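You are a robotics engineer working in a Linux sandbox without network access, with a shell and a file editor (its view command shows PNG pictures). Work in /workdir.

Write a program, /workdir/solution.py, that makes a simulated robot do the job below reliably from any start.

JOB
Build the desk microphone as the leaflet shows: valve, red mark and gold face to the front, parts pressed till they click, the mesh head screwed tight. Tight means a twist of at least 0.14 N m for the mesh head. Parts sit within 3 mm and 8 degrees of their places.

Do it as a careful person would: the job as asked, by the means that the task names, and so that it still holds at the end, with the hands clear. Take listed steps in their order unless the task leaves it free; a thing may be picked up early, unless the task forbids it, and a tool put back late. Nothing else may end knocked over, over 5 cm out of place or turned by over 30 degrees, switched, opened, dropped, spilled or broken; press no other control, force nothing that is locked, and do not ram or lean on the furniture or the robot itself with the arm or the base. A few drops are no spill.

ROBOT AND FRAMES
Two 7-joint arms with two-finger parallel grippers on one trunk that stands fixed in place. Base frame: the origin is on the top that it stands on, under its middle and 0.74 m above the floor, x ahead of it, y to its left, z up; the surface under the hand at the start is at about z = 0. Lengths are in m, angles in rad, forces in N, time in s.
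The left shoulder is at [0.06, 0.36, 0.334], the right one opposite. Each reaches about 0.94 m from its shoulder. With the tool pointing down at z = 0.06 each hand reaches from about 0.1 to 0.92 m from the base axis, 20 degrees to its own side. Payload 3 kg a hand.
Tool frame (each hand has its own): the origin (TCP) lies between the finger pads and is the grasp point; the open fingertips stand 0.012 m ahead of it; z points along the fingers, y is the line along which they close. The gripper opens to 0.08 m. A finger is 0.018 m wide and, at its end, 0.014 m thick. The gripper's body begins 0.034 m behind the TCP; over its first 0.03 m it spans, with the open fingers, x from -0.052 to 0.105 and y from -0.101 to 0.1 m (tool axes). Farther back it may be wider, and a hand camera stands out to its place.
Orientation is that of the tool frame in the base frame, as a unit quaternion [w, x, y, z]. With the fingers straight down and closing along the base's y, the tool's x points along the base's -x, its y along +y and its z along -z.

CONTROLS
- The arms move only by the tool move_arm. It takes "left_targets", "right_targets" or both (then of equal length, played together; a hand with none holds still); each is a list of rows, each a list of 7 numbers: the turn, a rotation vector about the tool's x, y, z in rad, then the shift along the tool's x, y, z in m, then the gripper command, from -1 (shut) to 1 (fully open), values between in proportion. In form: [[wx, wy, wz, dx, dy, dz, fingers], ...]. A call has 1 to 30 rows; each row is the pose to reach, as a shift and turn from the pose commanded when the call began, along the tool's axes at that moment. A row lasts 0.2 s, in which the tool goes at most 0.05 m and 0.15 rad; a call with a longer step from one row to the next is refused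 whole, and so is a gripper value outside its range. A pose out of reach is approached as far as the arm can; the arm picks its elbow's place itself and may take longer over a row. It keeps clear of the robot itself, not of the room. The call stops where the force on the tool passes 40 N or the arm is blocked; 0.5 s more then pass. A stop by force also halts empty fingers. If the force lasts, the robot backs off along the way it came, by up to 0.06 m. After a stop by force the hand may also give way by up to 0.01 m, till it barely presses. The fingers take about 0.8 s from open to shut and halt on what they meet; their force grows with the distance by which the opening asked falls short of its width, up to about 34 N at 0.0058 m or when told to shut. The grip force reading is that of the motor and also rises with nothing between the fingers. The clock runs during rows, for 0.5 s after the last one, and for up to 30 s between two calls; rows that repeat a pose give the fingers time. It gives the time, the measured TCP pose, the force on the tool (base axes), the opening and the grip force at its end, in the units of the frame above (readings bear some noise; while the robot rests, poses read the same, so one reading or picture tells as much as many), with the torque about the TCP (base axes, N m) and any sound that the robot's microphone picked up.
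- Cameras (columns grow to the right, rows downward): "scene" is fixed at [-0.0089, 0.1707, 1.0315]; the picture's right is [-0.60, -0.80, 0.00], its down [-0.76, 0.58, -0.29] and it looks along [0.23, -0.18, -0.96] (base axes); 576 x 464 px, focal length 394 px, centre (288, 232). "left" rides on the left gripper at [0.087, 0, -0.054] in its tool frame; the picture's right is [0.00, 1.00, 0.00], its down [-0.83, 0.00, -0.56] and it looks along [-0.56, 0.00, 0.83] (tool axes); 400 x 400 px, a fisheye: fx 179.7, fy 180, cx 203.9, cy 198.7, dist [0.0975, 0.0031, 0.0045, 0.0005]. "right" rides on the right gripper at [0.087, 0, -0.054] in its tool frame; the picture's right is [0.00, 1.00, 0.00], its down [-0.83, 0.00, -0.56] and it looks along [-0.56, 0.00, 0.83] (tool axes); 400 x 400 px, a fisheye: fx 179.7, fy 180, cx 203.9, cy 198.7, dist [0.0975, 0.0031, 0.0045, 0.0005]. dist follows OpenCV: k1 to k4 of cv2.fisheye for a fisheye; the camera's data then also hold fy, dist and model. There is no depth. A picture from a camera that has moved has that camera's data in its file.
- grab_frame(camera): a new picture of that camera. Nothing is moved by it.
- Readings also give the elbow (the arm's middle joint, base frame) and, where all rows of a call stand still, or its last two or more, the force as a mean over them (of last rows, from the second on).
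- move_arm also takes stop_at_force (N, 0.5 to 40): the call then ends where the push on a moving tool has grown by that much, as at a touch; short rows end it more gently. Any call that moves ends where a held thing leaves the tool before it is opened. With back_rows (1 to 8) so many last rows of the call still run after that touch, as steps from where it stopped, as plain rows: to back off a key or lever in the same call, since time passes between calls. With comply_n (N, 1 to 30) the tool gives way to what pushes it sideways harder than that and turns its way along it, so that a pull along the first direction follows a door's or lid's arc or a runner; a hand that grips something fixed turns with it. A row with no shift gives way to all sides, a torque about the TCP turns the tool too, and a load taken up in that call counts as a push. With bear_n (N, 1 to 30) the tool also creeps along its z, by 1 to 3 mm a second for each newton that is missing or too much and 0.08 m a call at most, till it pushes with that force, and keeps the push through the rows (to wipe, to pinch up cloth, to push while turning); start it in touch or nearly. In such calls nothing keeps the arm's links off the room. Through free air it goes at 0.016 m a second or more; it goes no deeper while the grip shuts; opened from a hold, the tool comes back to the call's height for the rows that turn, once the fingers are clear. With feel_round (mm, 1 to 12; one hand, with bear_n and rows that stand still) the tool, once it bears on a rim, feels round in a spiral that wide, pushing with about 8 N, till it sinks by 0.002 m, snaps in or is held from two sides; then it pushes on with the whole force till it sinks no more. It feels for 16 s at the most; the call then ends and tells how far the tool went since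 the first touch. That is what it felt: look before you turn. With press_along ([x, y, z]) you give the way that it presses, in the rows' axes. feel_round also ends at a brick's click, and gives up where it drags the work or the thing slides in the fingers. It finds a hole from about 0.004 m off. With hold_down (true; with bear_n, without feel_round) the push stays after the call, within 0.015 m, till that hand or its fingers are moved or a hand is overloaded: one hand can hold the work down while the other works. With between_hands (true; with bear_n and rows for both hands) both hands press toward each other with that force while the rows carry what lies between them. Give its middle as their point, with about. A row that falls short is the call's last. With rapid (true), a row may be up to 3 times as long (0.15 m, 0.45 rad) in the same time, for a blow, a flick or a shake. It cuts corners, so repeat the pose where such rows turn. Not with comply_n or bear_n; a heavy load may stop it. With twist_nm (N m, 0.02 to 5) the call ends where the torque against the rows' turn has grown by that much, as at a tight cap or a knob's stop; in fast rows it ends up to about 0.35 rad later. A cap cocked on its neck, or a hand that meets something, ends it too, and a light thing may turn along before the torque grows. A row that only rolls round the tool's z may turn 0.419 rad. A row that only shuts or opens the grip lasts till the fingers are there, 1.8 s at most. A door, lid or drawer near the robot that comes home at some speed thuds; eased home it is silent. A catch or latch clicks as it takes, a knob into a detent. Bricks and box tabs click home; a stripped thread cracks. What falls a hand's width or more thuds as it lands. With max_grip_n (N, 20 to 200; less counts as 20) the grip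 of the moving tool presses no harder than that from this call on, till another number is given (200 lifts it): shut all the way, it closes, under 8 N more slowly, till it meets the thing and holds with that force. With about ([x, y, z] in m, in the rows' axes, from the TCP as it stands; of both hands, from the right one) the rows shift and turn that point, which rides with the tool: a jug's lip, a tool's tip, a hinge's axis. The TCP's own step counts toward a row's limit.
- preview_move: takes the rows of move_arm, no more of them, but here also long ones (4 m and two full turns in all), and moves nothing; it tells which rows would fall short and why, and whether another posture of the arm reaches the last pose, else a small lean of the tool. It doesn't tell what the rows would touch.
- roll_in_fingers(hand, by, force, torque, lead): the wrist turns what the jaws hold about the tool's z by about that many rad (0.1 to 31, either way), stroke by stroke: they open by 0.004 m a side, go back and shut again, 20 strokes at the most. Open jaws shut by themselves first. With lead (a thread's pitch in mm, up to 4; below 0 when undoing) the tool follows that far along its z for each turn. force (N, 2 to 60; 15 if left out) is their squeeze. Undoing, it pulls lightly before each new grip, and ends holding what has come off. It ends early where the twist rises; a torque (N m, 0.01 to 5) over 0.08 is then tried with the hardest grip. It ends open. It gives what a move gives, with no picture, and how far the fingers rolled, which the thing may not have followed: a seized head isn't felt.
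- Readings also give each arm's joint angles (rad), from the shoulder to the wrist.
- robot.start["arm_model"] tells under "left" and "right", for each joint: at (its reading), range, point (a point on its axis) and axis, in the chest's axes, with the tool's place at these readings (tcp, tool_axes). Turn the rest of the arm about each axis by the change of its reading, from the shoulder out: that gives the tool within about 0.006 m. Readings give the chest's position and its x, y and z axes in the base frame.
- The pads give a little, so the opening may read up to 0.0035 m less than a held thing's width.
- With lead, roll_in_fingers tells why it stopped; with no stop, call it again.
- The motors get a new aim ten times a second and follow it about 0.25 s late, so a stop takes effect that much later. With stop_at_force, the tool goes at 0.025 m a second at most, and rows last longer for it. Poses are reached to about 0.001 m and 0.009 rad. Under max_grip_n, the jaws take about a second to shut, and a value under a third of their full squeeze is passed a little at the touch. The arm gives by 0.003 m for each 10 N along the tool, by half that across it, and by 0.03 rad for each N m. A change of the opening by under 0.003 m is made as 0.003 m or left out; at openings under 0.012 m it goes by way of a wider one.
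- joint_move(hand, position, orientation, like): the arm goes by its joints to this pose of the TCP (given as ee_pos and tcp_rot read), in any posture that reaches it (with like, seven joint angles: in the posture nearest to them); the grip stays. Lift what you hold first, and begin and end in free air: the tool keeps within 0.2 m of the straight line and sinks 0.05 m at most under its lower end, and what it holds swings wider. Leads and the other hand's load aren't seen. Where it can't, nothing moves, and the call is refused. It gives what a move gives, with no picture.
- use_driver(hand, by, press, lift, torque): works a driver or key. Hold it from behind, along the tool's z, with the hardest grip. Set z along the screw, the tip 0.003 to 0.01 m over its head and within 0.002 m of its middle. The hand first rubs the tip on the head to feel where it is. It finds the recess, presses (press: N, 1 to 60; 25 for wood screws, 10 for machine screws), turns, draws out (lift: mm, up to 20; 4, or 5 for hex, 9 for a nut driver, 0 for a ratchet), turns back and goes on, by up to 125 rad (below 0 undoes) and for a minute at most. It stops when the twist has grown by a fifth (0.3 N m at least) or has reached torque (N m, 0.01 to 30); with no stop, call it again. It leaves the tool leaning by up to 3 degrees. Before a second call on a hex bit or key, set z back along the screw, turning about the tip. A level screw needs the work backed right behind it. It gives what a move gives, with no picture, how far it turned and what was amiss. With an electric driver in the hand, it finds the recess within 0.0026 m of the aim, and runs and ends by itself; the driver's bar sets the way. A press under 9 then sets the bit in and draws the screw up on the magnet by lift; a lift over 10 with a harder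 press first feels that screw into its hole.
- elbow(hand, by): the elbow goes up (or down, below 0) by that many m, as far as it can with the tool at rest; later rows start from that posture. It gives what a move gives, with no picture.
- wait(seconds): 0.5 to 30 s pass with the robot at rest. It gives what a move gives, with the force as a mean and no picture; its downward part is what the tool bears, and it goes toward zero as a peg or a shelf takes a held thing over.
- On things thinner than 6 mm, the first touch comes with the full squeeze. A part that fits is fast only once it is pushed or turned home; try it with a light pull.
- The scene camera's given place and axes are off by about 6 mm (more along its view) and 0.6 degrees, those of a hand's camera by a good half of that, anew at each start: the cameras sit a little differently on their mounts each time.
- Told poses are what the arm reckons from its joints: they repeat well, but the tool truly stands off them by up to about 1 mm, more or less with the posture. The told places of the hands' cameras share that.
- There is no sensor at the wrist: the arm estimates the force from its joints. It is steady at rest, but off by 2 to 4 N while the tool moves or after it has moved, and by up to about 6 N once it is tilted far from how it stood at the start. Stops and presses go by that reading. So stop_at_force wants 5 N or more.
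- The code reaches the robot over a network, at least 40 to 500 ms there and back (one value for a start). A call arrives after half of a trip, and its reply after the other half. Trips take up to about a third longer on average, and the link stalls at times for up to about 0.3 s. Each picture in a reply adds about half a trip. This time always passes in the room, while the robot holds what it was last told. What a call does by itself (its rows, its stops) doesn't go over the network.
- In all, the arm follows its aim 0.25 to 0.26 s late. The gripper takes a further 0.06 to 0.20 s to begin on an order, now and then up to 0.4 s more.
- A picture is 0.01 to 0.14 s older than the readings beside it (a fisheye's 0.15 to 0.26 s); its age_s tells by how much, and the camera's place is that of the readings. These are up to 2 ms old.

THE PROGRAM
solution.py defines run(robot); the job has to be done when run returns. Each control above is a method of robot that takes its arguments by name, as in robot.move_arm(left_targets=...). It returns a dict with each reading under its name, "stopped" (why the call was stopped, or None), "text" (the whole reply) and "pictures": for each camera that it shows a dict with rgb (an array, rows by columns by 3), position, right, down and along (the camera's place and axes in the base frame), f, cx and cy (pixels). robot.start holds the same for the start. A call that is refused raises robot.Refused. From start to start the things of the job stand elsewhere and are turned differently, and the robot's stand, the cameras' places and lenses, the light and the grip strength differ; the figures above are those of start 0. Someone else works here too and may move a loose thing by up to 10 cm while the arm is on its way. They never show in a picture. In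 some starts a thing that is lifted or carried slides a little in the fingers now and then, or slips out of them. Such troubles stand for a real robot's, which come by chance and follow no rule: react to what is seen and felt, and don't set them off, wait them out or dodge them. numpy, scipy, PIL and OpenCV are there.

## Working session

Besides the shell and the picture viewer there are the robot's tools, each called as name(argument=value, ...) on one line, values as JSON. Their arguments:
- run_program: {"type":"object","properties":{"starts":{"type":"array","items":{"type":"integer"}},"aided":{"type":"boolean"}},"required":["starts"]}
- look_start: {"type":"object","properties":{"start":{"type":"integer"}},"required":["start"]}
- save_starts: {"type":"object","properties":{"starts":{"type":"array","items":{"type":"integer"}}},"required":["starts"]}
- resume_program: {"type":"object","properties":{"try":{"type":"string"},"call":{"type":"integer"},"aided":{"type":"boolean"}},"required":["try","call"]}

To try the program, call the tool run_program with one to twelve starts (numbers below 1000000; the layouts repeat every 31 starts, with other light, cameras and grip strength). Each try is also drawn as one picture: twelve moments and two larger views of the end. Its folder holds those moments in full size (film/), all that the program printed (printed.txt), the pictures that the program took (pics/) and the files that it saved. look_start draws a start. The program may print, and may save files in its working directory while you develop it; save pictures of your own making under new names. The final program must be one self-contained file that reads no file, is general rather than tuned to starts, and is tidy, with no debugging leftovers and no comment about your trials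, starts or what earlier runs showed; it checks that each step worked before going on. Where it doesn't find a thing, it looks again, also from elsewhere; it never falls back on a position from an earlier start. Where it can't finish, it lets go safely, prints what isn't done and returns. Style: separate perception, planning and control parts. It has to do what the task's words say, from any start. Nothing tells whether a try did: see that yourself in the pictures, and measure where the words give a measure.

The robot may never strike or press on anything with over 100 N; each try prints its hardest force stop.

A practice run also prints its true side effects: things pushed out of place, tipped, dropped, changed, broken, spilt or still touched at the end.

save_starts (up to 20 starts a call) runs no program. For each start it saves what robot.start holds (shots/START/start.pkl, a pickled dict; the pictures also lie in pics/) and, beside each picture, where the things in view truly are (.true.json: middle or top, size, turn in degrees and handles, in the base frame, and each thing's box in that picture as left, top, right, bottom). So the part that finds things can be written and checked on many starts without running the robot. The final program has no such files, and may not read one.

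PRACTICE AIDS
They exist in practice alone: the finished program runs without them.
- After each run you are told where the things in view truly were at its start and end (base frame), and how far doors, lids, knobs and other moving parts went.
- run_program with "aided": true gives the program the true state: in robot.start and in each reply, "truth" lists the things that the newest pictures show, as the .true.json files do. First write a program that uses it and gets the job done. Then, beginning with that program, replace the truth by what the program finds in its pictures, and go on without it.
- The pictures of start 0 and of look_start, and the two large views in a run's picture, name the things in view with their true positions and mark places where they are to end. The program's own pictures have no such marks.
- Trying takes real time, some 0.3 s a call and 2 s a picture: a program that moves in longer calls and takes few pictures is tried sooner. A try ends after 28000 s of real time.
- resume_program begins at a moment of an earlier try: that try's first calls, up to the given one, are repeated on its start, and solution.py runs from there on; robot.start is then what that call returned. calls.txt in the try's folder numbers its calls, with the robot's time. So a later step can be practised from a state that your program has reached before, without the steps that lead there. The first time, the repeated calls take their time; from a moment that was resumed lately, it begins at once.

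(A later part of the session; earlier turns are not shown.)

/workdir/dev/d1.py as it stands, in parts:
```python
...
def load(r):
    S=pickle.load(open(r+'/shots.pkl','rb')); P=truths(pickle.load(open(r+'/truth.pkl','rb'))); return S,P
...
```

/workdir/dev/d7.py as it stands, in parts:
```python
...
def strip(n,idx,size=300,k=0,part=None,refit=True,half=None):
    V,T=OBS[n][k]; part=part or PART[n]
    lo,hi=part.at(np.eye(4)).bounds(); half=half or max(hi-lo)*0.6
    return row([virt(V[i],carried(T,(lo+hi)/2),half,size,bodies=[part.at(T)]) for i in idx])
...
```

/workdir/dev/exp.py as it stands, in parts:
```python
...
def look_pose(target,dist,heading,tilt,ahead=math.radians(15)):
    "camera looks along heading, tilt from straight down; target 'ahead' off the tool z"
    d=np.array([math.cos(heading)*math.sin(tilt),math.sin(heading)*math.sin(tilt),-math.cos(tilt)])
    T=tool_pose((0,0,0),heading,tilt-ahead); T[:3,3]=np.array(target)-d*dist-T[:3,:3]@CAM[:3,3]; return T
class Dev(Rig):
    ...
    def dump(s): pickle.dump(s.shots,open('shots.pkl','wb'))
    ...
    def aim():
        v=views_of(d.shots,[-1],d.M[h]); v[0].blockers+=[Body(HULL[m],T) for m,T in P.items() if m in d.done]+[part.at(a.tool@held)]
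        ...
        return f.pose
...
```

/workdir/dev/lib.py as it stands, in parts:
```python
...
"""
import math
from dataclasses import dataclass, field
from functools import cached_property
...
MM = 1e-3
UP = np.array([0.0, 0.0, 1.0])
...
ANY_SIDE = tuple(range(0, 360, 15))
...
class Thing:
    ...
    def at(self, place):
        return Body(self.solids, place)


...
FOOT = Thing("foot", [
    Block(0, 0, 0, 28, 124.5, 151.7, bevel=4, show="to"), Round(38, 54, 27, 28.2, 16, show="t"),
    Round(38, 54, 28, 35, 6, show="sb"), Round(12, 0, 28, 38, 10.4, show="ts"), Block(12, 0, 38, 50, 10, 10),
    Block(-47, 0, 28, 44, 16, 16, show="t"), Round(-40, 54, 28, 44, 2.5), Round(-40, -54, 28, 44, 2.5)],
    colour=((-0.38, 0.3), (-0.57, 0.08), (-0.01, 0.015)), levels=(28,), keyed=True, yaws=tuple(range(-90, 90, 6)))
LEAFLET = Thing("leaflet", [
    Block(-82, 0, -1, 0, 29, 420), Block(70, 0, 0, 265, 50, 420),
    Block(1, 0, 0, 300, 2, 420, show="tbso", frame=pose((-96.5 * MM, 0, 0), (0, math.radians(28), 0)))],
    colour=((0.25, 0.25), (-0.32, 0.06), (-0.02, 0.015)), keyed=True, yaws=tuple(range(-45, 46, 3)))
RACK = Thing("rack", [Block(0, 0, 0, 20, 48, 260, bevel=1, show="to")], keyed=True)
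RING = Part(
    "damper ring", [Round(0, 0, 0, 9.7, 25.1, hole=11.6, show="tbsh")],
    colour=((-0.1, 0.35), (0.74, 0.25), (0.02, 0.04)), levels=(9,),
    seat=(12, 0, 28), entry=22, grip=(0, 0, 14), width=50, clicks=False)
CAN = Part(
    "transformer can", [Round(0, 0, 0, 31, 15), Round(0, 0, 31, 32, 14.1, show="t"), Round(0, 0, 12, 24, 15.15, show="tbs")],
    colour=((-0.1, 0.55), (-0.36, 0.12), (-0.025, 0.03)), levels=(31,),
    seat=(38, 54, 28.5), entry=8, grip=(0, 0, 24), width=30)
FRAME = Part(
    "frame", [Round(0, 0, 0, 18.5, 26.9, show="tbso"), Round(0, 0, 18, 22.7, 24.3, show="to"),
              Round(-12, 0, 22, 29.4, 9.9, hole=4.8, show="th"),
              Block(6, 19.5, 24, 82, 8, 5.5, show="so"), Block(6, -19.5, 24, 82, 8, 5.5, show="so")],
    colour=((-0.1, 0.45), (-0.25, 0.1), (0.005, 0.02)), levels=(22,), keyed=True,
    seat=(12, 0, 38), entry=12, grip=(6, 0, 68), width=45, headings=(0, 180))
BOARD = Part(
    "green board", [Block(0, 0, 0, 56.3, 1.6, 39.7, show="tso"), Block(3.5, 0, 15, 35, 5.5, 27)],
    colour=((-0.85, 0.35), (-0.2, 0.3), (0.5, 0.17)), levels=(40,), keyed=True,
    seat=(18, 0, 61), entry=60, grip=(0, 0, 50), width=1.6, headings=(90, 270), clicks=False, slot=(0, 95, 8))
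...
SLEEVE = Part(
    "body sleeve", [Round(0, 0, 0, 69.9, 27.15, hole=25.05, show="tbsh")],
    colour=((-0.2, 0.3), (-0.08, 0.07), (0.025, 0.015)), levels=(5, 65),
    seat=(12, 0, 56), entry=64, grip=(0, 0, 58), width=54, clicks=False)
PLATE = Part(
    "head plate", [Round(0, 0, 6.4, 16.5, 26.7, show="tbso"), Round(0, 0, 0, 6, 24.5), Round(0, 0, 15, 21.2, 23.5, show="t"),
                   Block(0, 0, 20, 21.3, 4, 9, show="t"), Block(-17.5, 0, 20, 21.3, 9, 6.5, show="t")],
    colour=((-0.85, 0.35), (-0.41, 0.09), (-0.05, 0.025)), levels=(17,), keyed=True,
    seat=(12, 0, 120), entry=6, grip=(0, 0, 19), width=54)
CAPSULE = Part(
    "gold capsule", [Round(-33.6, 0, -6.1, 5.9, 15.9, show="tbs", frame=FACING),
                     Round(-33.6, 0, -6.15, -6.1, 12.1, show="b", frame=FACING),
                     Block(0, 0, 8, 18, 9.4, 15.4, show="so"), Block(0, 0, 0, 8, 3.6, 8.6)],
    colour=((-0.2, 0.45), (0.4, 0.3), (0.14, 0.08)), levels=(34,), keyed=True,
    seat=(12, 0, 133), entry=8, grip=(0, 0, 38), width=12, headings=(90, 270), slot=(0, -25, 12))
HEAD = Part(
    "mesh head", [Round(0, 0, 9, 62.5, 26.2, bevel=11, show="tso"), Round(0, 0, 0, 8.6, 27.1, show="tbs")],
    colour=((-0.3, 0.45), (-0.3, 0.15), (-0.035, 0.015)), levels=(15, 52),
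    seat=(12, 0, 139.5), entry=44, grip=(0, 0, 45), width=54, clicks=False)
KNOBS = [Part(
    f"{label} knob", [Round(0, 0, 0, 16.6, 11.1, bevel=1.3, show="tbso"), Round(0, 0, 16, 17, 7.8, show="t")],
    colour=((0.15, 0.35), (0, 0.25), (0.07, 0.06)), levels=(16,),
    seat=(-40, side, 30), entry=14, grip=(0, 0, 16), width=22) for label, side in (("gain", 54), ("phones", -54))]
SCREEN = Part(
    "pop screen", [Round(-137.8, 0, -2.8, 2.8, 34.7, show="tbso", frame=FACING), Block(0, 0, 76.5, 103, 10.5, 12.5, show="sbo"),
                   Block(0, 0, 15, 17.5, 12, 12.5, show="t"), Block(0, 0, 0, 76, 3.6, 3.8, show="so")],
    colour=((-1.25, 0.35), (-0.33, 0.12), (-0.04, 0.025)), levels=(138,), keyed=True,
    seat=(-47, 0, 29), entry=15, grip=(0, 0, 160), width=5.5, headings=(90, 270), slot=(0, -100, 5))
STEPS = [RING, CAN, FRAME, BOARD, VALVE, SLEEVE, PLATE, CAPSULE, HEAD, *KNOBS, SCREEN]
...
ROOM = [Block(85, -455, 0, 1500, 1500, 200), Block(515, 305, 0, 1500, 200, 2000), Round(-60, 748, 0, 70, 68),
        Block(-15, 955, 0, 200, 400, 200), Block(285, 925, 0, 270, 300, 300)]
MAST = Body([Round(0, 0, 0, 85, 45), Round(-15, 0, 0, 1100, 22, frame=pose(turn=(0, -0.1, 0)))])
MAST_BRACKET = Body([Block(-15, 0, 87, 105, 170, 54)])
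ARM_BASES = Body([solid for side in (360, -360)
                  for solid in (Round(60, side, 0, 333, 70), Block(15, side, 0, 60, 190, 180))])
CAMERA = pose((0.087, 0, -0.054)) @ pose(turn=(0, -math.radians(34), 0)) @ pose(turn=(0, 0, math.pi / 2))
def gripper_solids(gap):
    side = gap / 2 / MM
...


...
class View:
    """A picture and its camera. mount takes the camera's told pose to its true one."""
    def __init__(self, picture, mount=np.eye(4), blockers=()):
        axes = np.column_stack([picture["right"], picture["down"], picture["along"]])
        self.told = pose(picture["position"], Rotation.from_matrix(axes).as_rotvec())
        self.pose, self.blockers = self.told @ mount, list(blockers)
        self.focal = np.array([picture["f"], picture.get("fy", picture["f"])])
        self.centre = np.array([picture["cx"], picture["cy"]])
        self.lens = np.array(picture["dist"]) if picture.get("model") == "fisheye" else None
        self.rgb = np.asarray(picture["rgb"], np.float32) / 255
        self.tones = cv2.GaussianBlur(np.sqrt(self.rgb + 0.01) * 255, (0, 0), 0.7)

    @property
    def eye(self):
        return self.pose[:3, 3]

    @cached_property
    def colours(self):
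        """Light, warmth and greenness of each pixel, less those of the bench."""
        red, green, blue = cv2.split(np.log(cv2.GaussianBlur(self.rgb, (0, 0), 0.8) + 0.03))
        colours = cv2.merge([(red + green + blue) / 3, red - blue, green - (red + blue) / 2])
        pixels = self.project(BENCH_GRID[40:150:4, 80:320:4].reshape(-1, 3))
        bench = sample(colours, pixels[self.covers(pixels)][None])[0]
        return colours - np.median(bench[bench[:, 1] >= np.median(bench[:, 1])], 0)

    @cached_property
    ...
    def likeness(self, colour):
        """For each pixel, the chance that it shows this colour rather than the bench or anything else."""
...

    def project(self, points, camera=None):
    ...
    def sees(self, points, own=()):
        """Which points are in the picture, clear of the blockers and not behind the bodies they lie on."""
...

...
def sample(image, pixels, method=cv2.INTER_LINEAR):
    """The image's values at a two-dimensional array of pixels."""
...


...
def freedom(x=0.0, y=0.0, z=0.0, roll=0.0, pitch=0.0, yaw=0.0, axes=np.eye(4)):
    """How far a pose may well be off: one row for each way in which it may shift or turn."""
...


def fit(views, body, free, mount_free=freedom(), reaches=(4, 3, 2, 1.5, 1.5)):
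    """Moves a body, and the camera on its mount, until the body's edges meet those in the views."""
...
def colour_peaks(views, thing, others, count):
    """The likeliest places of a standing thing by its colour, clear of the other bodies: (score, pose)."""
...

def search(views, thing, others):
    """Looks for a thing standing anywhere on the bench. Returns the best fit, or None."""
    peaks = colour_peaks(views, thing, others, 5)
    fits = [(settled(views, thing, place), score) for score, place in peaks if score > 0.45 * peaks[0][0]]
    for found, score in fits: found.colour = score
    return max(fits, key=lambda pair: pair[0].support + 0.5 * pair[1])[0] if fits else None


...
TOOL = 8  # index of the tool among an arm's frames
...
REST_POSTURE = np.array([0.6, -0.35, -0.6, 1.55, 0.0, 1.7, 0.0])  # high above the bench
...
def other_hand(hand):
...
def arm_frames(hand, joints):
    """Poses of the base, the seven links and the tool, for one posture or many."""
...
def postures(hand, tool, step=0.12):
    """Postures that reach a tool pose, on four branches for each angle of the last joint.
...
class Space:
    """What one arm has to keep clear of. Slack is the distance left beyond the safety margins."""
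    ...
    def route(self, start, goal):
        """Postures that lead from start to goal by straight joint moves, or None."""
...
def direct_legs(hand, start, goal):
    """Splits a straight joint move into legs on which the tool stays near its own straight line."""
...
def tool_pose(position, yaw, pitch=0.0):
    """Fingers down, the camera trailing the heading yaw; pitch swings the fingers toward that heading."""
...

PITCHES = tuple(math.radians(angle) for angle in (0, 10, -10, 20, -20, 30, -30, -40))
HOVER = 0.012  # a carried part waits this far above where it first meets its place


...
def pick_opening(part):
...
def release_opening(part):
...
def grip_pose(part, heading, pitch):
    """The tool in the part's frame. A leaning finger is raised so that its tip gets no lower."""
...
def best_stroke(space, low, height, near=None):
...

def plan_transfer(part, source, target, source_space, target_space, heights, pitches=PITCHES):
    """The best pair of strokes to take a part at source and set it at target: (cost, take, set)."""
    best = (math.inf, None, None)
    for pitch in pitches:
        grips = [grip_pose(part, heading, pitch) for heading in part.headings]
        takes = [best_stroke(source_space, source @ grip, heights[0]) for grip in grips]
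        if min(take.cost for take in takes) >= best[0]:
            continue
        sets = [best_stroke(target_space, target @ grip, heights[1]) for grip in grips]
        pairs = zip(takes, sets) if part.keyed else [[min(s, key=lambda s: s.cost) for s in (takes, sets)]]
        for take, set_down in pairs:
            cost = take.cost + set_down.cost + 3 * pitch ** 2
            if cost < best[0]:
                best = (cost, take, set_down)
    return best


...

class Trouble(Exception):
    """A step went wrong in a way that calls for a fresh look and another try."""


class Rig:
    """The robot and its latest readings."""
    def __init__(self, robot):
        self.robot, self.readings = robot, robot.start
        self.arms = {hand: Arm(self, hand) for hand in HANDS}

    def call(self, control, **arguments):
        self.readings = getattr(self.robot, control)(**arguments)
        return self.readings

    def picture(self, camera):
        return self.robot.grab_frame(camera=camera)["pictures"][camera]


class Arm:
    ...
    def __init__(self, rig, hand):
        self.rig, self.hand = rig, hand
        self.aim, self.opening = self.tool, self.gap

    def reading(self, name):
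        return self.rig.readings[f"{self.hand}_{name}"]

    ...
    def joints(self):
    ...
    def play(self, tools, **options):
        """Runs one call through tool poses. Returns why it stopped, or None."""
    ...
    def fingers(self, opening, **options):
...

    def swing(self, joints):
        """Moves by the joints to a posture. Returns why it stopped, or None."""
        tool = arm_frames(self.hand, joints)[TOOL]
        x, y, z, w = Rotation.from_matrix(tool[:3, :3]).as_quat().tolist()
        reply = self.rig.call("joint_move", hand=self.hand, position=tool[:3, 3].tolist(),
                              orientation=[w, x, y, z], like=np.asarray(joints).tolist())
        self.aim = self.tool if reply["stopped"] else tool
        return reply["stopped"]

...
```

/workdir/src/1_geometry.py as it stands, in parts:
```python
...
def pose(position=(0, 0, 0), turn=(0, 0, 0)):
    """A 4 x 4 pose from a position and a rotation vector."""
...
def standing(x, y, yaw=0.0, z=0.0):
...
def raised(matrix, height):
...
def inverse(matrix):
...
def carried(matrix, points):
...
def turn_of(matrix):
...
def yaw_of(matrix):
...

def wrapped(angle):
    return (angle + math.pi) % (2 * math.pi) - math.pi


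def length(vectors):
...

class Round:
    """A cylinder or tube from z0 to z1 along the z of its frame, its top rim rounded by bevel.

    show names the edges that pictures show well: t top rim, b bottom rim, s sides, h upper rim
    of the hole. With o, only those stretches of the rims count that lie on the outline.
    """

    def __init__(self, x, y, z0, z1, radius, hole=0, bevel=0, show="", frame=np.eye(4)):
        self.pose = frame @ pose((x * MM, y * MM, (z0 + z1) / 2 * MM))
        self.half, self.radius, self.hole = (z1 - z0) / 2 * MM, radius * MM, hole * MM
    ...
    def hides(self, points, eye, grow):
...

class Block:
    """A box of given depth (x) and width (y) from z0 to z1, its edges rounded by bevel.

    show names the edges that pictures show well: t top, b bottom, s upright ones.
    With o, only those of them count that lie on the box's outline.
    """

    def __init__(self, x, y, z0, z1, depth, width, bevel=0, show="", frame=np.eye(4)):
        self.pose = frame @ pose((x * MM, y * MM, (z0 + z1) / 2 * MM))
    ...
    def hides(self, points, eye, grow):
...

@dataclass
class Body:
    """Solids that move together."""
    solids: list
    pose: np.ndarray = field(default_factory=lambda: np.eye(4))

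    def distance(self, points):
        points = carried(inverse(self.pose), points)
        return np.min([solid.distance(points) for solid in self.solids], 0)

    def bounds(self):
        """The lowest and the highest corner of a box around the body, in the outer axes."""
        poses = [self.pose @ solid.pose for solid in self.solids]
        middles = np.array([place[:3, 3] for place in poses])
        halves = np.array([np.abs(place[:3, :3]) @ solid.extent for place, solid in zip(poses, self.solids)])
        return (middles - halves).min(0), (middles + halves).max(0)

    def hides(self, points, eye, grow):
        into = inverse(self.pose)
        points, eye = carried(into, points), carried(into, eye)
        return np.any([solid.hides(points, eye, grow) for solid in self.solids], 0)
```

```bash
cd /workdir; cat > dev/build.py <<'E'
"build.py [dev|final]: dev/lib.py always; solution.py with or without the development lines"
import glob, sys
text = "\n\n".join(open(f).read().strip("\n") + "\n" for f in sorted(glob.glob('/workdir/src/*.py')))
open('/workdir/dev/lib.py', 'w').write(text + open('/workdir/dev/hooks.py').read())
final = "".join(l for l in text.splitlines(True) if not l.rstrip().endswith("#DEV"))
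if sys.argv[1:] == ['final']:
    open('/workdir/solution.py', 'w').write(final)
elif sys.argv[1:] == ['dev']:
    open('/workdir/solution.py', 'w').write(text + open('/workdir/dev/hooks.py').read())
print(final.count("\n"), "lines")
E
cat > dev/hooks.py <<'E'


# ---- development only: recorder and log
import pickle as _pickle, time as _time, traceback as _tb
_REC = dict(calls=[], notes=[], log=[]); _TRUTH = {}
def ps(T): return '%s %s' % ((T[:3, 3] * 1000).round(1), np.degrees(turn_of(T)).round(1))
def log(*a):
    t = _REC['calls'][-1]['reply'].get('time', 0) if _REC['calls'] and _REC['calls'][-1].get('reply') else 0
    _REC['log'].append('%3d %4.0f ' % (len(_REC['calls']), t or 0) + ' '.join(ps(x) if np.shape(x) == (4, 4) else '%.2f' % x if isinstance(x, float) else str(x) for x in a))
def note(kind, **k): _REC['notes'].append(dict(kind=kind, call=len(_REC['calls']), **k))
def _pack(reply):
    r = dict(reply); r['pictures'] = {c: {**p, 'rgb': cv2.imencode('.png', np.asarray(p['rgb']))[1]} for c, p in (r.get('pictures') or {}).items()}
    return r
class _Proxy:
    def __init__(s, robot): s._r = robot; s.start = robot.start; s.Refused = robot.Refused; _REC['start'] = _pack(robot.start)
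    def __getattr__(s, name):
        def call(**a):
            e = dict(name=name, args=a); _REC['calls'].append(e)
            try: r = getattr(s._r, name)(**a)
            except s.Refused as x:
                e['refused'] = str(x); log('REFUSED', name, x); raise
            e['reply'] = _pack(r)
            extra = [l[:150] for l in r['text'].split('\n') if l.startswith(('heard', 'the ', 'fingers rolled'))]
            if r.get('stopped'): extra.append('stop: ' + r['stopped'][:90])
            if extra: log('   ~', name, *extra)
            return r
        return call
_run = run
def run(robot):
    np.set_printoptions(precision=3, suppress=True, linewidth=170); t = _time.time()
    try: _run(_Proxy(robot))
    except Exception:
        log(_tb.format_exc()); print(_tb.format_exc()[-600:])
    finally:
        log('real %.0f s, cpu %.0f s' % (_time.time() - t, _time.process_time()))
        _pickle.dump(_REC, open('rec.pkl', 'wb')); open('log.txt', 'w').write('\n'.join(_REC['log']) + '\n')
E
python - <<'E'
s=open('src/3_perception.py').read()
s=s.replace("    for found, score in fits: found.colour = score\n","    for found, score in fits: found.colour = score  #DEV\n")
s=s.replace('''def search(views''','''def colour_share(view, thing, place):
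    """How much of the thing's plan at that place shows its colour."""
    steps = np.linspace(-0.65, 0.65, 7)
    plan = thing.solids[0]
    points = np.stack(np.meshgrid(steps, steps, [0]), -1).reshape(-1, 3) * plan.extent
    points = carried(place @ plan.pose, points)
    points[:, 2] = place[2, 3] + thing.levels[-1] * MM
    return float(sample(view.likeness(thing.colour), view.project(points)[None]).mean())


def in_slot(part, rack):
    return rack @ pose(np.array(part.slot) * MM)


def search_rack(views, others):
    """Finds the rack by the green board in it. Returns the best fit of the two with the screen, or None."""
    solids = list(RACK.solids)
    for part in (BOARD, CAPSULE, SCREEN):
        solids += [solid.moved(in_slot(part, np.eye(4))) for solid in part.solids]
    places = [standing(*(place[:2, 3] - np.array(BOARD.slot[:2]) * MM))
              for _, place in colour_peaks(views, BOARD, others, 4)]
    fits = [fit(views, Body(solids, place), freedom(8 * MM, 8 * MM, yaw=0.003), reaches=(8, 6, 4, 3, 2))
            for place in places]
    return max(fits, key=lambda found: found.support, default=None)


def search(views''')
open('src/3_perception.py','w').write(s)
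s=open('src/1_geometry.py').read()
s=s.replace('''class Round:
''','''class Solid:
    def moved(self, change):
        solid = copy.copy(self)
        solid.pose = change @ self.pose
        return solid


class Round(Solid):
''').replace('class Block:','class Block(Solid):')
s=s.replace('''def wrapped(angle):''','''def upright(matrix, height=0.0):
    """The pose stood straight, turned about the point at that height on its z axis."""
    x, y, _ = carried(matrix, UP * height)
    return standing(x, y, yaw_of(matrix), matrix[2, 3])


def wrapped(angle):''')
open('src/1_geometry.py','w').write(s)
s=open('src/0_head.py').read()
s=s.replace('import math\n','import copy\nimport math\n')
open('src/0_head.py','w').write(s)
s=open('src/4_planning.py').read()
s=s.replace('''PITCHES = ''','''def look_pose(target, distance, heading, tilt, ahead):
    """The tool pose from which the camera sees a target. Angles are in degrees.

    The line of sight has that heading and that tilt from straight down; it lies ahead of the fingers' direction.
    """
    heading, tilt, ahead = np.radians([heading, tilt, ahead])
    tool = tool_pose((0, 0, 0), heading, tilt - ahead)
    sight = tool_pose((0, 0, 0), heading, tilt)[:3, 2]
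    return pose(target - distance * sight - carried(tool, CAMERA[:3, 3])) @ tool


PITCHES = ''')
s=s.replace('''HOVER = 0.012  # a carried part waits this far above where it first meets its place
''','''LOOK_HEIGHT = 0.105  # at this height the fingers pass over every loose part
''')
a=s.index('def plan_transfer')
s=s[:a]+'''@dataclass
class Transfer:
    """How a hand takes a part and sets it down."""
    hand: str
    take: Stroke
    set: Stroke
    cost: float


def plan_transfer(part, source, target, source_space, target_space, bound=math.inf):
    """The best way for one hand to take a part at source and set it at target, if it costs less than bound."""
    best = None
    for pitch in PITCHES:
        grips = [grip_pose(part, heading, pitch) for heading in part.headings]
        rise = max(0.05, LOOK_HEIGHT - (source @ grips[0])[2, 3])
        takes = [best_stroke(source_space, source @ grip, rise) for grip in grips]
        if min(take.cost for take in takes) + 3 * pitch ** 2 >= bound:
            continue
        sets = [best_stroke(target_space, target @ grip, part.entry * MM + 0.025) for grip in grips]
        for take, set_down in zip(takes, sets) if part.keyed else itertools.product(takes, sets):
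            if take.cost + set_down.cost < bound:
                cost = take.cost + set_down.cost + 3 * pitch ** 2 + 0.08 * np.abs(take.posture - set_down.posture).sum()
                if cost < bound:
                    best, bound = Transfer(source_space.hand, take, set_down, cost), cost
    return best
'''
open('src/4_planning.py','w').write(s)
s=open('src/0_head.py').read()
s=s.replace('import math\n','import itertools\nimport math\n')
open('src/0_head.py','w').write(s)
s=open('src/5_control.py').read()
s=s.replace('''        self.robot, self.readings = robot, robot.start
''','''        self.robot, self.readings = robot, robot.start
        self.clicks = 0  # latches heard to take, less those heard to come loose
''').replace('''(**arguments)
        return self.readings
''','''(**arguments)
        sounds = " ".join(line for line in self.readings["text"].splitlines() if line.startswith("heard"))
        self.clicks += sounds.count("snap") - sounds.count("pop")
        return self.readings
''').replace('''    def picture(self, camera):
''','''    def picture(self, camera):
        self.call("wait", seconds=0.5)
''')
s=s.replace('''        self.aim, self.opening = self.tool, self.gap
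''','''        self.aim, self.opening = self.tool, self.gap
        self.mount = np.eye(4)  # takes the camera's told pose to its true one
        self.load = None        # the held body, in the tool's frame
''')
a=s.index('    def swing')
s=s[:a]+'''    def bear(self, force, rows=5, **options):
        """Presses straight down with a force, the aim following the tool. Returns why it stopped, or None."""
        stopped = self.play([self.aim] * rows, bear_n=force, press_along=(-self.aim[2, :3]).tolist(), **options)
        self.aim = self.tool
        return stopped

    def swing(self, joints):
        """Moves by the joints to a posture. Returns why it stopped, or None."""
        tool = arm_frames(self.hand, joints)[TOOL]
        x, y, z, w = Rotation.from_matrix(tool[:3, :3]).as_quat().tolist()
        try:
            reply = self.rig.call("joint_move", hand=self.hand, position=tool[:3, 3].tolist(),
                                  orientation=[w, x, y, z], like=np.asarray(joints).tolist())
        except self.rig.robot.Refused:
            note('refused', hand=self.hand, start=self.joints, goal=joints, other=self.rig.arms[other_hand(self.hand)].joints)  #DEV
            return REFUSED
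        self.aim = self.tool if reply["stopped"] else tool
        return reply["stopped"]

    def follow(self, path):
        """Moves through postures. Returns why it stopped, or None."""
        for goal in path:
            for leg in direct_legs(self.hand, self.joints, goal):
                stopped = self.swing(leg)
                if stopped == REFUSED:
                    steps = np.linspace(self.joints, leg, 5)[1:]
                    stopped = next(filter(None, map(self.swing, steps)), None)
                if stopped:
                    return stopped
        return None

    def look(self, blockers=()):
        """A fresh view from this hand's camera."""
        picture = self.rig.picture(self.hand)
        gripper = Body(gripper_solids(self.gap), self.tool)
        return View(picture, self.mount, [gripper, MAST, MAST_BRACKET, ARM_BASES, *blockers])
'''
s=s.replace('''class Trouble''','''REFUSED = "the robot refused the move"


class Trouble''')
open('src/5_control.py','w').write(s)
E
cat > src/6_job.py <<'E'
# ======================================================================================
# The job
# ======================================================================================

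LOOSE_PARTS = [SLEEVE, HEAD, PLATE, RING, FRAME, CAN, *KNOBS]
SURE = 0.6  # a fit with this much support is taken for the thing

# Stand-ins for what has not been found yet.
UNSEEN_PARTS = Body([Block(250, -50, 0, 85, 440, 880)])
UNSEEN_LEAFLET = Body([Block(560, 0, 0, 266, 380, 1200)])
UNSEEN_RACK = Body([Block(315, -400, 0, 180, 60, 220), *(solid.moved(standing(0.315, -0.255)) for solid in ROOM)])

OVERVIEWS = [{"right": (0.24, -0.22), "left": (0.24, 0.18)}, {"right": (0.27, -0.32), "left": (0.27, 0.02)}]
CALIBRATION_LOOKS = ((0.19, 0, 25, 20), (0.19, 70, 25, 25), (0.17, 140, 20, 15), (0.23, 70, 10, 5),
                     (0.17, -30, 35, 30), (0.2, 105, 15, 15), (0.2, 35, 30, 10), (0.22, -60, 20, 20))
SEARCH_SPOTS = [np.array([x, y, 0.02]) for x in (0.16, 0.34) for y in (0.22, -0.04, -0.3)]
PRESS_FORCES = (11, 15, 18, 21, 24, 27)
HEAD_TORQUE = 0.3
HEAD_PITCH = 1.5


class Bench:
    """What is known of the things on the bench."""

    def __init__(self):
        self.places, self.fitted, self.held = {}, [], None

    def seat(self, part):
        return self.places[FOOT] @ pose(np.array(part.seat) * MM)

    def move(self, thing, place):
        """Notes a thing's new place; the foot takes the fitted parts along."""
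        if thing is FOOT:
            for part in self.fitted:
                self.places[part] = place @ inverse(self.places[FOOT]) @ self.places[part]
        self.places[thing] = place

    def missing(self):
        return [part for part in STEPS if part not in self.places and part is not self.held]

    def bodies(self, *without):
        return [thing.at(place) for thing, place in self.places.items() if thing not in without]

    def obstacles(self, *without):
        room = Body(ROOM, self.places[RACK]) if RACK in self.places else UNSEEN_RACK
        bodies = self.bodies(*without) + [Body([solid], room.pose) for solid in room.solids]
        return bodies + [UNSEEN_LEAFLET] * (LEAFLET not in self.places) + [UNSEEN_PARTS] * bool(self.missing())


class Job:
    def __init__(self, robot):
        self.rig, self.bench = Rig(robot), Bench()
        self.arms = self.rig.arms
        self.clicks_due = 0

    # ---- getting about

    def space(self, arm, without=(), gap=None, other_joints=None):
        other_joints = self.arms[other_hand(arm.hand)].joints if other_joints is None else other_joints
        return Space(arm.hand, self.bench.obstacles(*without), other_joints,
                     arm.opening if gap is None else gap, arm.load)

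    def travel(self, arm, posture):
        path = self.space(arm).route(arm.joints, posture)
        if path is None:
            raise Trouble(f"the {arm.hand} arm has no clear way")
        if stopped := arm.follow(path):
            raise Trouble(f"the {arm.hand} arm stopped on its way: {stopped}")

    def rest(self, arm):
        if np.abs(arm.joints - REST_POSTURE).max() > 0.1:
            self.travel(arm, REST_POSTURE)

    def take_turn(self, arm):
        """Clears the bench for one arm."""
        self.rest(self.arms[other_hand(arm.hand)])

    def reach(self, arm, tool):
        """Goes to a tool pose if it is clear. Returns whether it got there."""
        stroke = best_stroke(self.space(arm), tool, 0, arm.joints)
        if stroke.slack < 0:
            return False
        try:
            self.travel(arm, stroke.posture)
        except Trouble as trouble:
            print(trouble)
            return False
        return True

    # ---- finding things

    def survey(self):
        self.find_landmarks()
        views = [view for arm in self.arms.values() for view in self.calibrate(arm)]
        views += [View(view.picture, self.arms[hand].mount, view.blockers) for hand, view in self.overviews]
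        if rack := search_rack(views, [self.fixed_bodies()[0]]):
            self.note_rack(rack.pose)
            log('rack', rack.pose, rack.support)  #DEV
        for view in views:
            view.blockers += self.bench.bodies(RACK, *STEPS)
        for part in LOOSE_PARTS:
            self.locate(part, views)

    def fixed_bodies(self):
        return [MAST, MAST_BRACKET, ARM_BASES]

    def note_rack(self, place):
        self.bench.move(RACK, place)
        for part in STEPS:
            if part.slot:
                self.bench.move(part, in_slot(part, place))

    def find_landmarks(self):
        """Finds the foot, the leaflet and the rack from high above the bench."""
        self.overviews = []
        for spots in OVERVIEWS:
            for hand, spot in spots.items():
                if self.reach(self.arms[hand], tool_pose((*spot, 0.31), 0)):
                    self.overviews.append((hand, self.arms[hand].look()))
            views = [view for _, view in self.overviews]
            foot, rack = search(views, FOOT, self.fixed_bodies()), search_rack(views, self.fixed_bodies())
            leaflets = colour_peaks(views, LEAFLET, self.fixed_bodies(), 1)
            log('landmarks', *[x for f in (foot, rack) if f for x in (f.pose, f.support)], *(leaflets[0] if leaflets else ()))  #DEV
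            if foot and rack and leaflets and min(foot.support, rack.support) > 0.4:
                self.bench.move(FOOT, foot.pose)
                self.bench.move(LEAFLET, leaflets[0][1])
                return self.note_rack(rack.pose)
        raise Trouble("the foot, the rack or the leaflet is not to be seen")

    def calibrate(self, arm):
        """Measures how a hand's camera sits on its mount, from looks at the foot. Returns those views."""
        self.take_turn(arm)
        foot, views = self.bench.places[FOOT], []
        side = -1 if arm.hand == "left" else 1
        for distance, heading, tilt, ahead in CALIBRATION_LOOKS:
            if len(views) < 5 and self.reach(arm, look_pose(carried(foot, UP * 0.028), distance, side * heading, tilt, ahead)):
                views.append(arm.look())
        loose_mount = freedom(4 * MM, 4 * MM, 4 * MM, 0.007, 0.007, 0.007)
        for solids, reaches in ((FOOT.solids[:1], (12, 8, 6, 4, 3)), (FOOT.solids, (3, 2, 1.5, 1.5))):
            found = fit(views, Body(solids, foot), freedom(4 * MM, 4 * MM, yaw=0.03), loose_mount, reaches)
            foot, arm.mount = found.pose, arm.mount @ found.mount
            views = [View(view.picture, arm.mount, view.blockers) for view in views]
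        log('calibrated', arm.hand, arm.mount, 'foot', foot, found.support, len(views))  #DEV
        if len(views) < 4 or found.support < 0.8:
            raise Trouble(f"the {arm.hand} camera's views of the foot do not agree")
        self.bench.move(FOOT, foot)
        return views

    def peek(self, target, earlier=()):
        """A view of a point from near above, away from where the earlier views were taken; None if out of reach."""
        options = []
        for arm in self.arms.values():
            space = self.space(arm, other_joints=REST_POSTURE)
            for heading, (tilt, ahead) in itertools.product(range(0, 360, 45), ((15, 15), (35, 20))):
                tool = look_pose(target, 0.2, heading, tilt, ahead)
                stroke = best_stroke(space, tool, 0, arm.joints)
                eye = carried(tool, CAMERA[:3, 3])
                repeats = sum(length(view.eye - eye) < 0.08 for view in earlier)
                if stroke.slack >= 0 and not any(body.hides(target[None], eye, 0.01)[0] for body in self.fixed_bodies()):
                    options.append((stroke.cost + 2 * repeats, arm, tool))
        for _, arm, tool in sorted(options, key=lambda option: option[0])[:3]:
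            self.take_turn(arm)
            if self.reach(arm, tool):
                return arm.look()
        return None

    def locate(self, thing, views):
        """Finds a standing thing in the views, adding more views until it is sure."""
        spots = list(SEARCH_SPOTS)
        for attempt in range(2 * len(spots)):
            found = search(views, thing, self.fixed_bodies() + self.bench.obstacles_known(thing)) if views else None
            log('locate', thing.name, *((found.pose, found.support, found.colour) if found else ()))  #DEV
            if found and found.support >= SURE:
                return self.bench.move(thing, found.pose)
            target = carried(found.pose, UP * 0.03) if found and attempt % 2 == 0 else spots[attempt // 2]
            if view := self.peek(target, views):
                views.append(view)
        raise Trouble(f"the {thing.name} is not to be seen")

    def check_things(self, view, target):
        """Notes which of the nearby things someone has moved. Raises Trouble if any was."""
        moved = []
        for thing, place in list(self.bench.places.items()):
            standing_free = thing is FOOT or thing in LOOSE_PARTS and thing not in self.bench.fitted
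            if not standing_free or length(place[:3, 3] - view.eye) > 0.3:
                continue
            clear = view.behind(self.bench.bodies(thing))
            found = fit([clear], thing.at(place), freedom(2 * MM, 2 * MM, yaw=0.03 * thing.keyed))
            in_sight = clear.sees(np.mean(thing.at(place).bounds(), 0)[None] * [1, 1, 1])[0] and found.count >= 20
            if thing is target or found.support < 0.5 and in_sight: log('   check', thing.name, found.pose, found.support, found.count)  #DEV
            if found.support >= 0.5 and thing is target:
                self.bench.move(thing, found.pose)
            elif found.support < 0.35 and in_sight or thing is target:
                moved.append(thing)
        for thing in moved:
            self.relocate(thing, view)
        if moved:
            raise Trouble("moved: " + ", ".join(thing.name for thing in moved))

    def relocate(self, thing, view):
        found = search([view], thing, self.fixed_bodies() + self.bench.obstacles_known(thing))
        log('relocate', thing.name, *((found.pose, found.support, found.colour) if found else ()))  #DEV
        if found and found.support >= SURE:
            self.bench.move(thing, found.pose)
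        elif thing is not FOOT:
            del self.bench.places[thing]

    # ---- handling one part

    def plan(self, part):
        best = None
        for arm in self.arms.values():
            spaces = (self.space(arm, (), pick_opening(part), REST_POSTURE),
                      self.space(arm, (part,), release_opening(part), REST_POSTURE))
            bound = best.cost if best else math.inf
            best = plan_transfer(part, self.bench.places[part], self.bench.seat(part), *spaces, bound) or best
        if best is None:
            raise Trouble(f"neither hand can get at the {part.name}")
        log('plan', part.name, best.hand, 'cost', float(best.cost), 'pitch %.0f' % -math.degrees(math.asin(best.take.low[2, 0])), best.take.posture.round(1), best.set.posture.round(1), 'slack %.0f %.0f' % (best.take.slack * 1000, best.set.slack * 1000))  #DEV
        return best

    def see_standing(self, arm, part):
        """Where the part stands, by a fresh look."""
        view = arm.look()
        note('standing', part=part.name, hand=arm.hand, mount=arm.mount, place=self.bench.places[part])  #DEV
        self.check_things(view, part)
        if part.slot:
            place = self.bench.places[part]
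            free = freedom(1.5 * MM, 1.5 * MM, pitch=0.04 if part is BOARD else 0.005, axes=place)
            found = fit([view.behind(self.bench.bodies(part))], part.at(place), free)
            log('   racked', found.pose, found.support, found.count)  #DEV
            if found.support < 0.4:
                raise Trouble(f"the {part.name} is not in the rack")
            return upright(found.pose, 6 * MM)
        return self.bench.places[part]

    def fetch(self, part):
        """Picks a part up. Returns the plan for setting it down."""
        for lost in self.bench.missing():
            self.locate(lost, [])
        plan = self.plan(part)
        arm = self.arms[plan.hand]
        grip = inverse(self.bench.places[part]) @ plan.take.low
        self.take_turn(arm)
        arm.fingers(pick_opening(part))
        self.travel(arm, plan.take.posture)
        low = self.see_standing(arm, part) @ grip
        try:
            if arm.move(raised(low, 0.03), 0.08) or arm.move(low, 0.025, stop_at_force=10):
                raise Trouble(f"the fingers met something at the {part.name}")
            place = self.see_standing(arm, part)
            log('at grip', inverse(place @ grip) @ arm.tool)  #DEV
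            if length((place @ grip - arm.tool)[:2, 3]) > 1 * MM:
                arm.move(pose((place @ grip - arm.tool)[:3, 3]) @ arm.aim, 0.02)
            held = inverse(arm.tool) @ place
            held[1, 3] -= carried(held, np.array(part.grip) * MM)[1]
            arm.fingers(0, max_grip_n=200)
            log('gripped', 'gap %.1f' % (arm.gap * 1000), arm.reading('finger_force'), arm.force, held)  #DEV
            if not self.grips(arm, part):
                raise Trouble(f"the fingers missed the {part.name}")
        except Trouble:
            arm.fingers(pick_opening(part))
            arm.move(raised(arm.aim, plan.take.height), 0.08)
            raise
        arm.load, self.bench.held = part.at(held), part
        del self.bench.places[part]
        arm.move(raised(low, 0.02), 0.04) or arm.move(raised(low, plan.take.height), 0.1)
        return plan

    def grips(self, arm, part):
        return max(0.5, part.width - 6) < arm.gap / MM < part.width + 2

    def see_load(self, arm, part, view):
        """Checks that the part is still held, and where it sits in the fingers."""
        if not self.grips(arm, part):
            raise Trouble(f"the {part.name} slipped out")
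        free = freedom(1.5 * MM, 0.5 * MM, 1 * MM, 0.003, 0.015, 0.003, axes=arm.tool)
        found = fit([view], part.at(arm.tool @ arm.load.pose), free)
        held = inverse(arm.tool) @ found.pose
        log('   load', inverse(arm.load.pose) @ held, found.support, found.count)  #DEV
        note('load', part=part.name, hand=arm.hand, mount=arm.mount, held=arm.load.pose, fit=held)  #DEV

    def align(self, arm, part, planned):
        """The tool pose at which the held part is home, by a fresh look at the part and the foot."""
        view = arm.look()
        self.see_load(arm, part, view)
        self.check_things(view.behind([part.at(arm.tool @ arm.load.pose)]), FOOT)
        seat = self.bench.seat(part)
        if not part.keyed:
            seat = standing(*seat[:2, 3], yaw_of(planned @ arm.load.pose), seat[2, 3])
        return seat @ inverse(arm.load.pose)

    def insert(self, arm, part, home):
        """Lowers the held part into its place and presses it home."""
        def height():
            return arm.tool[2, 3] - home[2, 3]

        if part.entry > 20:
            arm.move(raised(home, 0.008), 0.015, stop_at_force=6)
        for _ in range(3):
            if not arm.rig.readings["stopped"] or _:
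                arm.move(raised(arm.aim, home[2, 3] - arm.aim[2, 3] - 0.005), 0.008, stop_at_force=6)
            log('touch %.1f' % (height() * 1000), arm.force, (arm.tool - home)[:2, 3] * 1000)  #DEV
            if height() < 3.5 * MM:
                break
            arm.bear(9, 1, feel_round=3)
            log('felt %.1f' % (height() * 1000), arm.force, (arm.tool - home)[:2, 3] * 1000)  #DEV
        if height() > 3.5 * MM:
            raise Trouble(f"the {part.name} does not go in")
        due = self.clicks_due + part.clicks
        for force in PRESS_FORCES:
            if self.rig.clicks >= due and (part.clicks or part is HEAD or force > 15):
                break
            arm.bear(force, comply_n=3)
            log('bear %d %.1f' % (force, height() * 1000), arm.force, (arm.tool - home)[:2, 3] * 1000)  #DEV
        if self.rig.clicks < due:
            raise Trouble(f"the {part.name} does not click")
        self.clicks_due = due

    def set_in(self, part, plan):
        arm = self.arms[plan.hand]
        self.travel(arm, plan.set.posture)
        home = self.align(arm, part, plan.set.low)
        arm.move(raised(home, part.entry * MM + 0.004), 0.05)
        home = self.align(arm, part, home)
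        arm.move(raised(home, part.entry * MM + 0.003), 0.02)
        log('before', inverse(raised(home, part.entry * MM + 0.003)) @ arm.tool)  #DEV
        self.insert(arm, part, home)
        arm.fingers(release_opening(part))
        self.bench.places[part] = home @ arm.load.pose
        self.bench.fitted.append(part)
        arm.load = self.bench.held = None
        arm.move(raised(arm.aim, plan.set.height + 0.01), 0.08)
        view = arm.look()  #DEV
        found = fit([view.behind(self.bench.bodies(part))], part.at(self.bench.places[part]), freedom(.001, .001, .002, yaw=0.03 * part.keyed))  #DEV
        log('after', inverse(self.bench.seat(part)) @ found.pose, found.support, found.count)  #DEV
        note('after', part=part.name, hand=arm.hand, mount=arm.mount, place=self.bench.places[part])  #DEV

    def install(self, part):
        for _ in range(5):
            try:
                plan = self.fetch(part)
                break
            except Trouble as trouble:
                print(trouble)
                log('TROUBLE', trouble)  #DEV
        else:
            raise Trouble(f"the {part.name} could not be picked up")
        self.set_in(part, plan)

    def tighten(self):
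        """Screws the head down until it resists."""
        top = self.bench.places[HEAD][:3, 3] + UP * 0.047
        options = [(best_stroke(self.space(arm, (), release_opening(HEAD), REST_POSTURE), tool_pose(top, yaw), 0.04), arm)
                   for arm in self.arms.values() for yaw in np.radians(ANY_SIDE)]
        stroke, arm = min(options, key=lambda option: option[0].cost)
        log('tighten', arm.hand, stroke.posture.round(1), float(stroke.slack * 1000))  #DEV
        self.take_turn(arm)
        arm.fingers(0.07)
        self.travel(arm, stroke.posture)
        self.check_things(arm.look(), FOOT)
        low = stroke.low.copy()
        low[:2, 3] = self.bench.seat(HEAD)[:2, 3]
        arm.move(low, 0.025, stop_at_force=10)
        turned = 0
        for _ in range(8):
            reply = self.rig.call("roll_in_fingers", hand=arm.hand, by=8, force=15, torque=HEAD_TORQUE, lead=HEAD_PITCH)
            turned += reply["fingers rolled"]
            log('rolled', float(turned), arm.tool, arm.joints.round(1))  #DEV
            if reply["stopped"] and reply["fingers rolled"] < 0.3:
                break
        arm.aim = arm.tool
        arm.fingers(0.07)
        arm.move(raised(arm.aim, 0.05), 0.08)

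    def build(self):
        self.survey()
        for part in STEPS:
            log('-----', part.name)  #DEV
            self.install(part)
            if part is HEAD:
                self.tighten()
        for arm in self.arms.values():
            self.rest(arm)


def run(robot):
    job = Job(robot)
    try:
        job.build()
        print("The microphone is built.")
    except Trouble as trouble:
        log('GAVE UP', trouble)  #DEV
        print(f"Gave up: {trouble}")
E
python - <<'E'
s=open('/workdir/src/6_job.py').read()
s=s.replace('''    def obstacles(self, *without):
        room = Body(ROOM, self.places[RACK]) if RACK in self.places else UNSEEN_RACK
        bodies = self.bodies(*without) + [Body([solid], room.pose) for solid in room.solids]
        return bodies +''','''    def obstacles_known(self, *without):
        room = Body(ROOM, self.places[RACK]) if RACK in self.places else UNSEEN_RACK
        return self.bodies(*without) + [Body([solid], room.pose) for solid in room.solids]

    def obstacles(self, *without):
        return self.obstacles_known(*without) +''')
open('/workdir/src/6_job.py','w').write(s)
s=open('/workdir/src/3_perception.py').read()
s=s.replace("self.pose, self.blockers = self.told @ mount, list(blockers)","self.picture, self.pose, self.blockers = picture, self.told @ mount, list(blockers)")
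s=s.replace('''    @cached_property
    def colours''','''    def behind(self, bodies):
        """The same view with more bodies in the way."""
        view = copy.copy(self)
        view.blockers = self.blockers + list(bodies)
        return view

    @cached_property
    def colours''')
open('/workdir/src/3_perception.py','w').write(s)
E
python dev/build.py dev
```

```text
1477 lines
```

run_program(starts=[40,33], aided=true)

```text
start 40: the program ran to its end; ended at 231 s after 154 calls; force stops 0; side effects: vm board is still touched; picture: runs/016_start40/film.png
truly, at the start (base frame, m): microphone foot middle [0.248, -0.082, 0.025], turned -92.0 degrees; damper ring middle [0.221, 0.07, 0.005], turned -89.0 degrees; green amplifier board middle [0.32, -0.21, 0.036], turned -90.0 degrees; body sleeve middle [0.332, 0.309, 0.035], turned -115.0 degrees; transformer can middle [0.285, 0.079, 0.016], turned -106.0 degrees; microphone frame middle [0.128, -0.164, 0.041], turned -103.0 degrees; glass valve middle [0.315, -0.275, 0.038], turned -90.0 degrees; head plate middle [0.252, -0.234, 0.011], turned -62.0 degrees; gold capsule middle [0.315, -0.33, 0.037], turned -90.0 degrees; mesh head middle [0.144, 0.108, 0.032], turned -118.0 degrees; cream knob middle [0.297, 0.129, 0.009], turned -79.0 degrees; cream knob middle [0.243, 0.221, 0.009], turned -117.0 degrees; pop screen middle [0.315, -0.405, 0.091], turned -90.0 degrees; microphone leaflet middle [0.563, 0.107, 0.133], turned -86.0 degrees
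truly, at the end (base frame, m): microphone foot middle [0.247, -0.082, 0.025], turned -91.0 degrees; damper ring middle [0.259, -0.082, 0.033], turned -60.0 degrees; green amplifier board middle [0.256, -0.085, 0.096], turned -92.0 degrees; body sleeve middle [0.332, 0.309, 0.035], turned -115.0 degrees; transformer can middle [0.287, -0.029, 0.045], turned -106.0 degrees; microphone frame middle [0.259, -0.082, 0.079], turned -92.0 degrees; glass valve middle [0.315, -0.275, 0.038], turned -90.0 degrees; head plate middle [0.252, -0.234, 0.011], turned -62.0 degrees; gold capsule middle [0.315, -0.33, 0.037], turned -90.0 degrees; mesh head middle [0.144, 0.108, 0.032], turned -118.0 degrees; cream knob middle [0.297, 0.129, 0.009], turned -79.0 degrees; cream knob middle [0.243, 0.221, 0.009], turned -117.0 degrees; pop screen middle [0.315, -0.405, 0.091], turned -90.0 degrees; microphone leaflet middle [0.563, 0.107, 0.133], turned -86.0 degrees
Gave up: the green board does not go in

start 33: the program ran to its end; ended at 445 s after 308 calls; force stops 0; side effects: vm basket is still touched; picture: runs/016_start33/film.png
truly, at the start (base frame, m): microphone foot middle [0.232, -0.063, 0.025], turned -112.0 degrees; damper ring middle [0.224, 0.118, 0.005], turned -101.0 degrees; green amplifier board middle [0.32, -0.21, 0.036], turned -90.0 degrees; body sleeve middle [0.341, 0.292, 0.035], turned -88.0 degrees; transformer can middle [0.291, 0.108, 0.016], turned -114.0 degrees; microphone frame middle [0.178, -0.22, 0.041], turned -95.0 degrees; glass valve middle [0.315, -0.275, 0.038], turned -90.0 degrees; head plate middle [0.253, -0.341, 0.011], turned -113.0 degrees; gold capsule middle [0.315, -0.33, 0.037], turned -90.0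 degrees; mesh head middle [0.143, 0.101, 0.032], turned -73.0 degrees; cream knob middle [0.338, 0.09, 0.009], turned -83.0 degrees; cream knob middle [0.176, 0.263, 0.009], turned -79.0 degrees; pop screen middle [0.315, -0.405, 0.091], turned -90.0 degrees; microphone leaflet middle [0.5, -0.018, 0.133], turned -100.0 degrees
truly, at the end (base frame, m): microphone foot middle [0.232, -0.063, 0.025], turned -112.0 degrees; damper ring middle [0.243, -0.067, 0.033], turned -108.0 degrees; body sleeve middle [0.243, -0.067, 0.091], turned -94.0 degrees; transformer can middle [0.287, -0.027, 0.045], turned -107.0 degrees; microphone frame middle [0.243, -0.067, 0.079], turned -112.0 degrees; head plate middle [0.243, -0.067, 0.131], turned -113.0 degrees; gold capsule middle [0.243, -0.067, 0.158], turned -111.0 degrees; mesh head middle [0.243, -0.067, 0.171], turned -94.0 degrees; cream knob middle [0.338, 0.09, 0.009], turned -83.0 degrees; cream knob middle [0.176, 0.263, 0.009], turned -79.0 degrees; pop screen middle [0.315, -0.405, 0.091], turned -90.0 degrees; microphone leaflet middle [0.5, -0.018, 0.133], turned -100.0 degrees
the fingers missed the frame
Gave up: the mesh head does not click
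```

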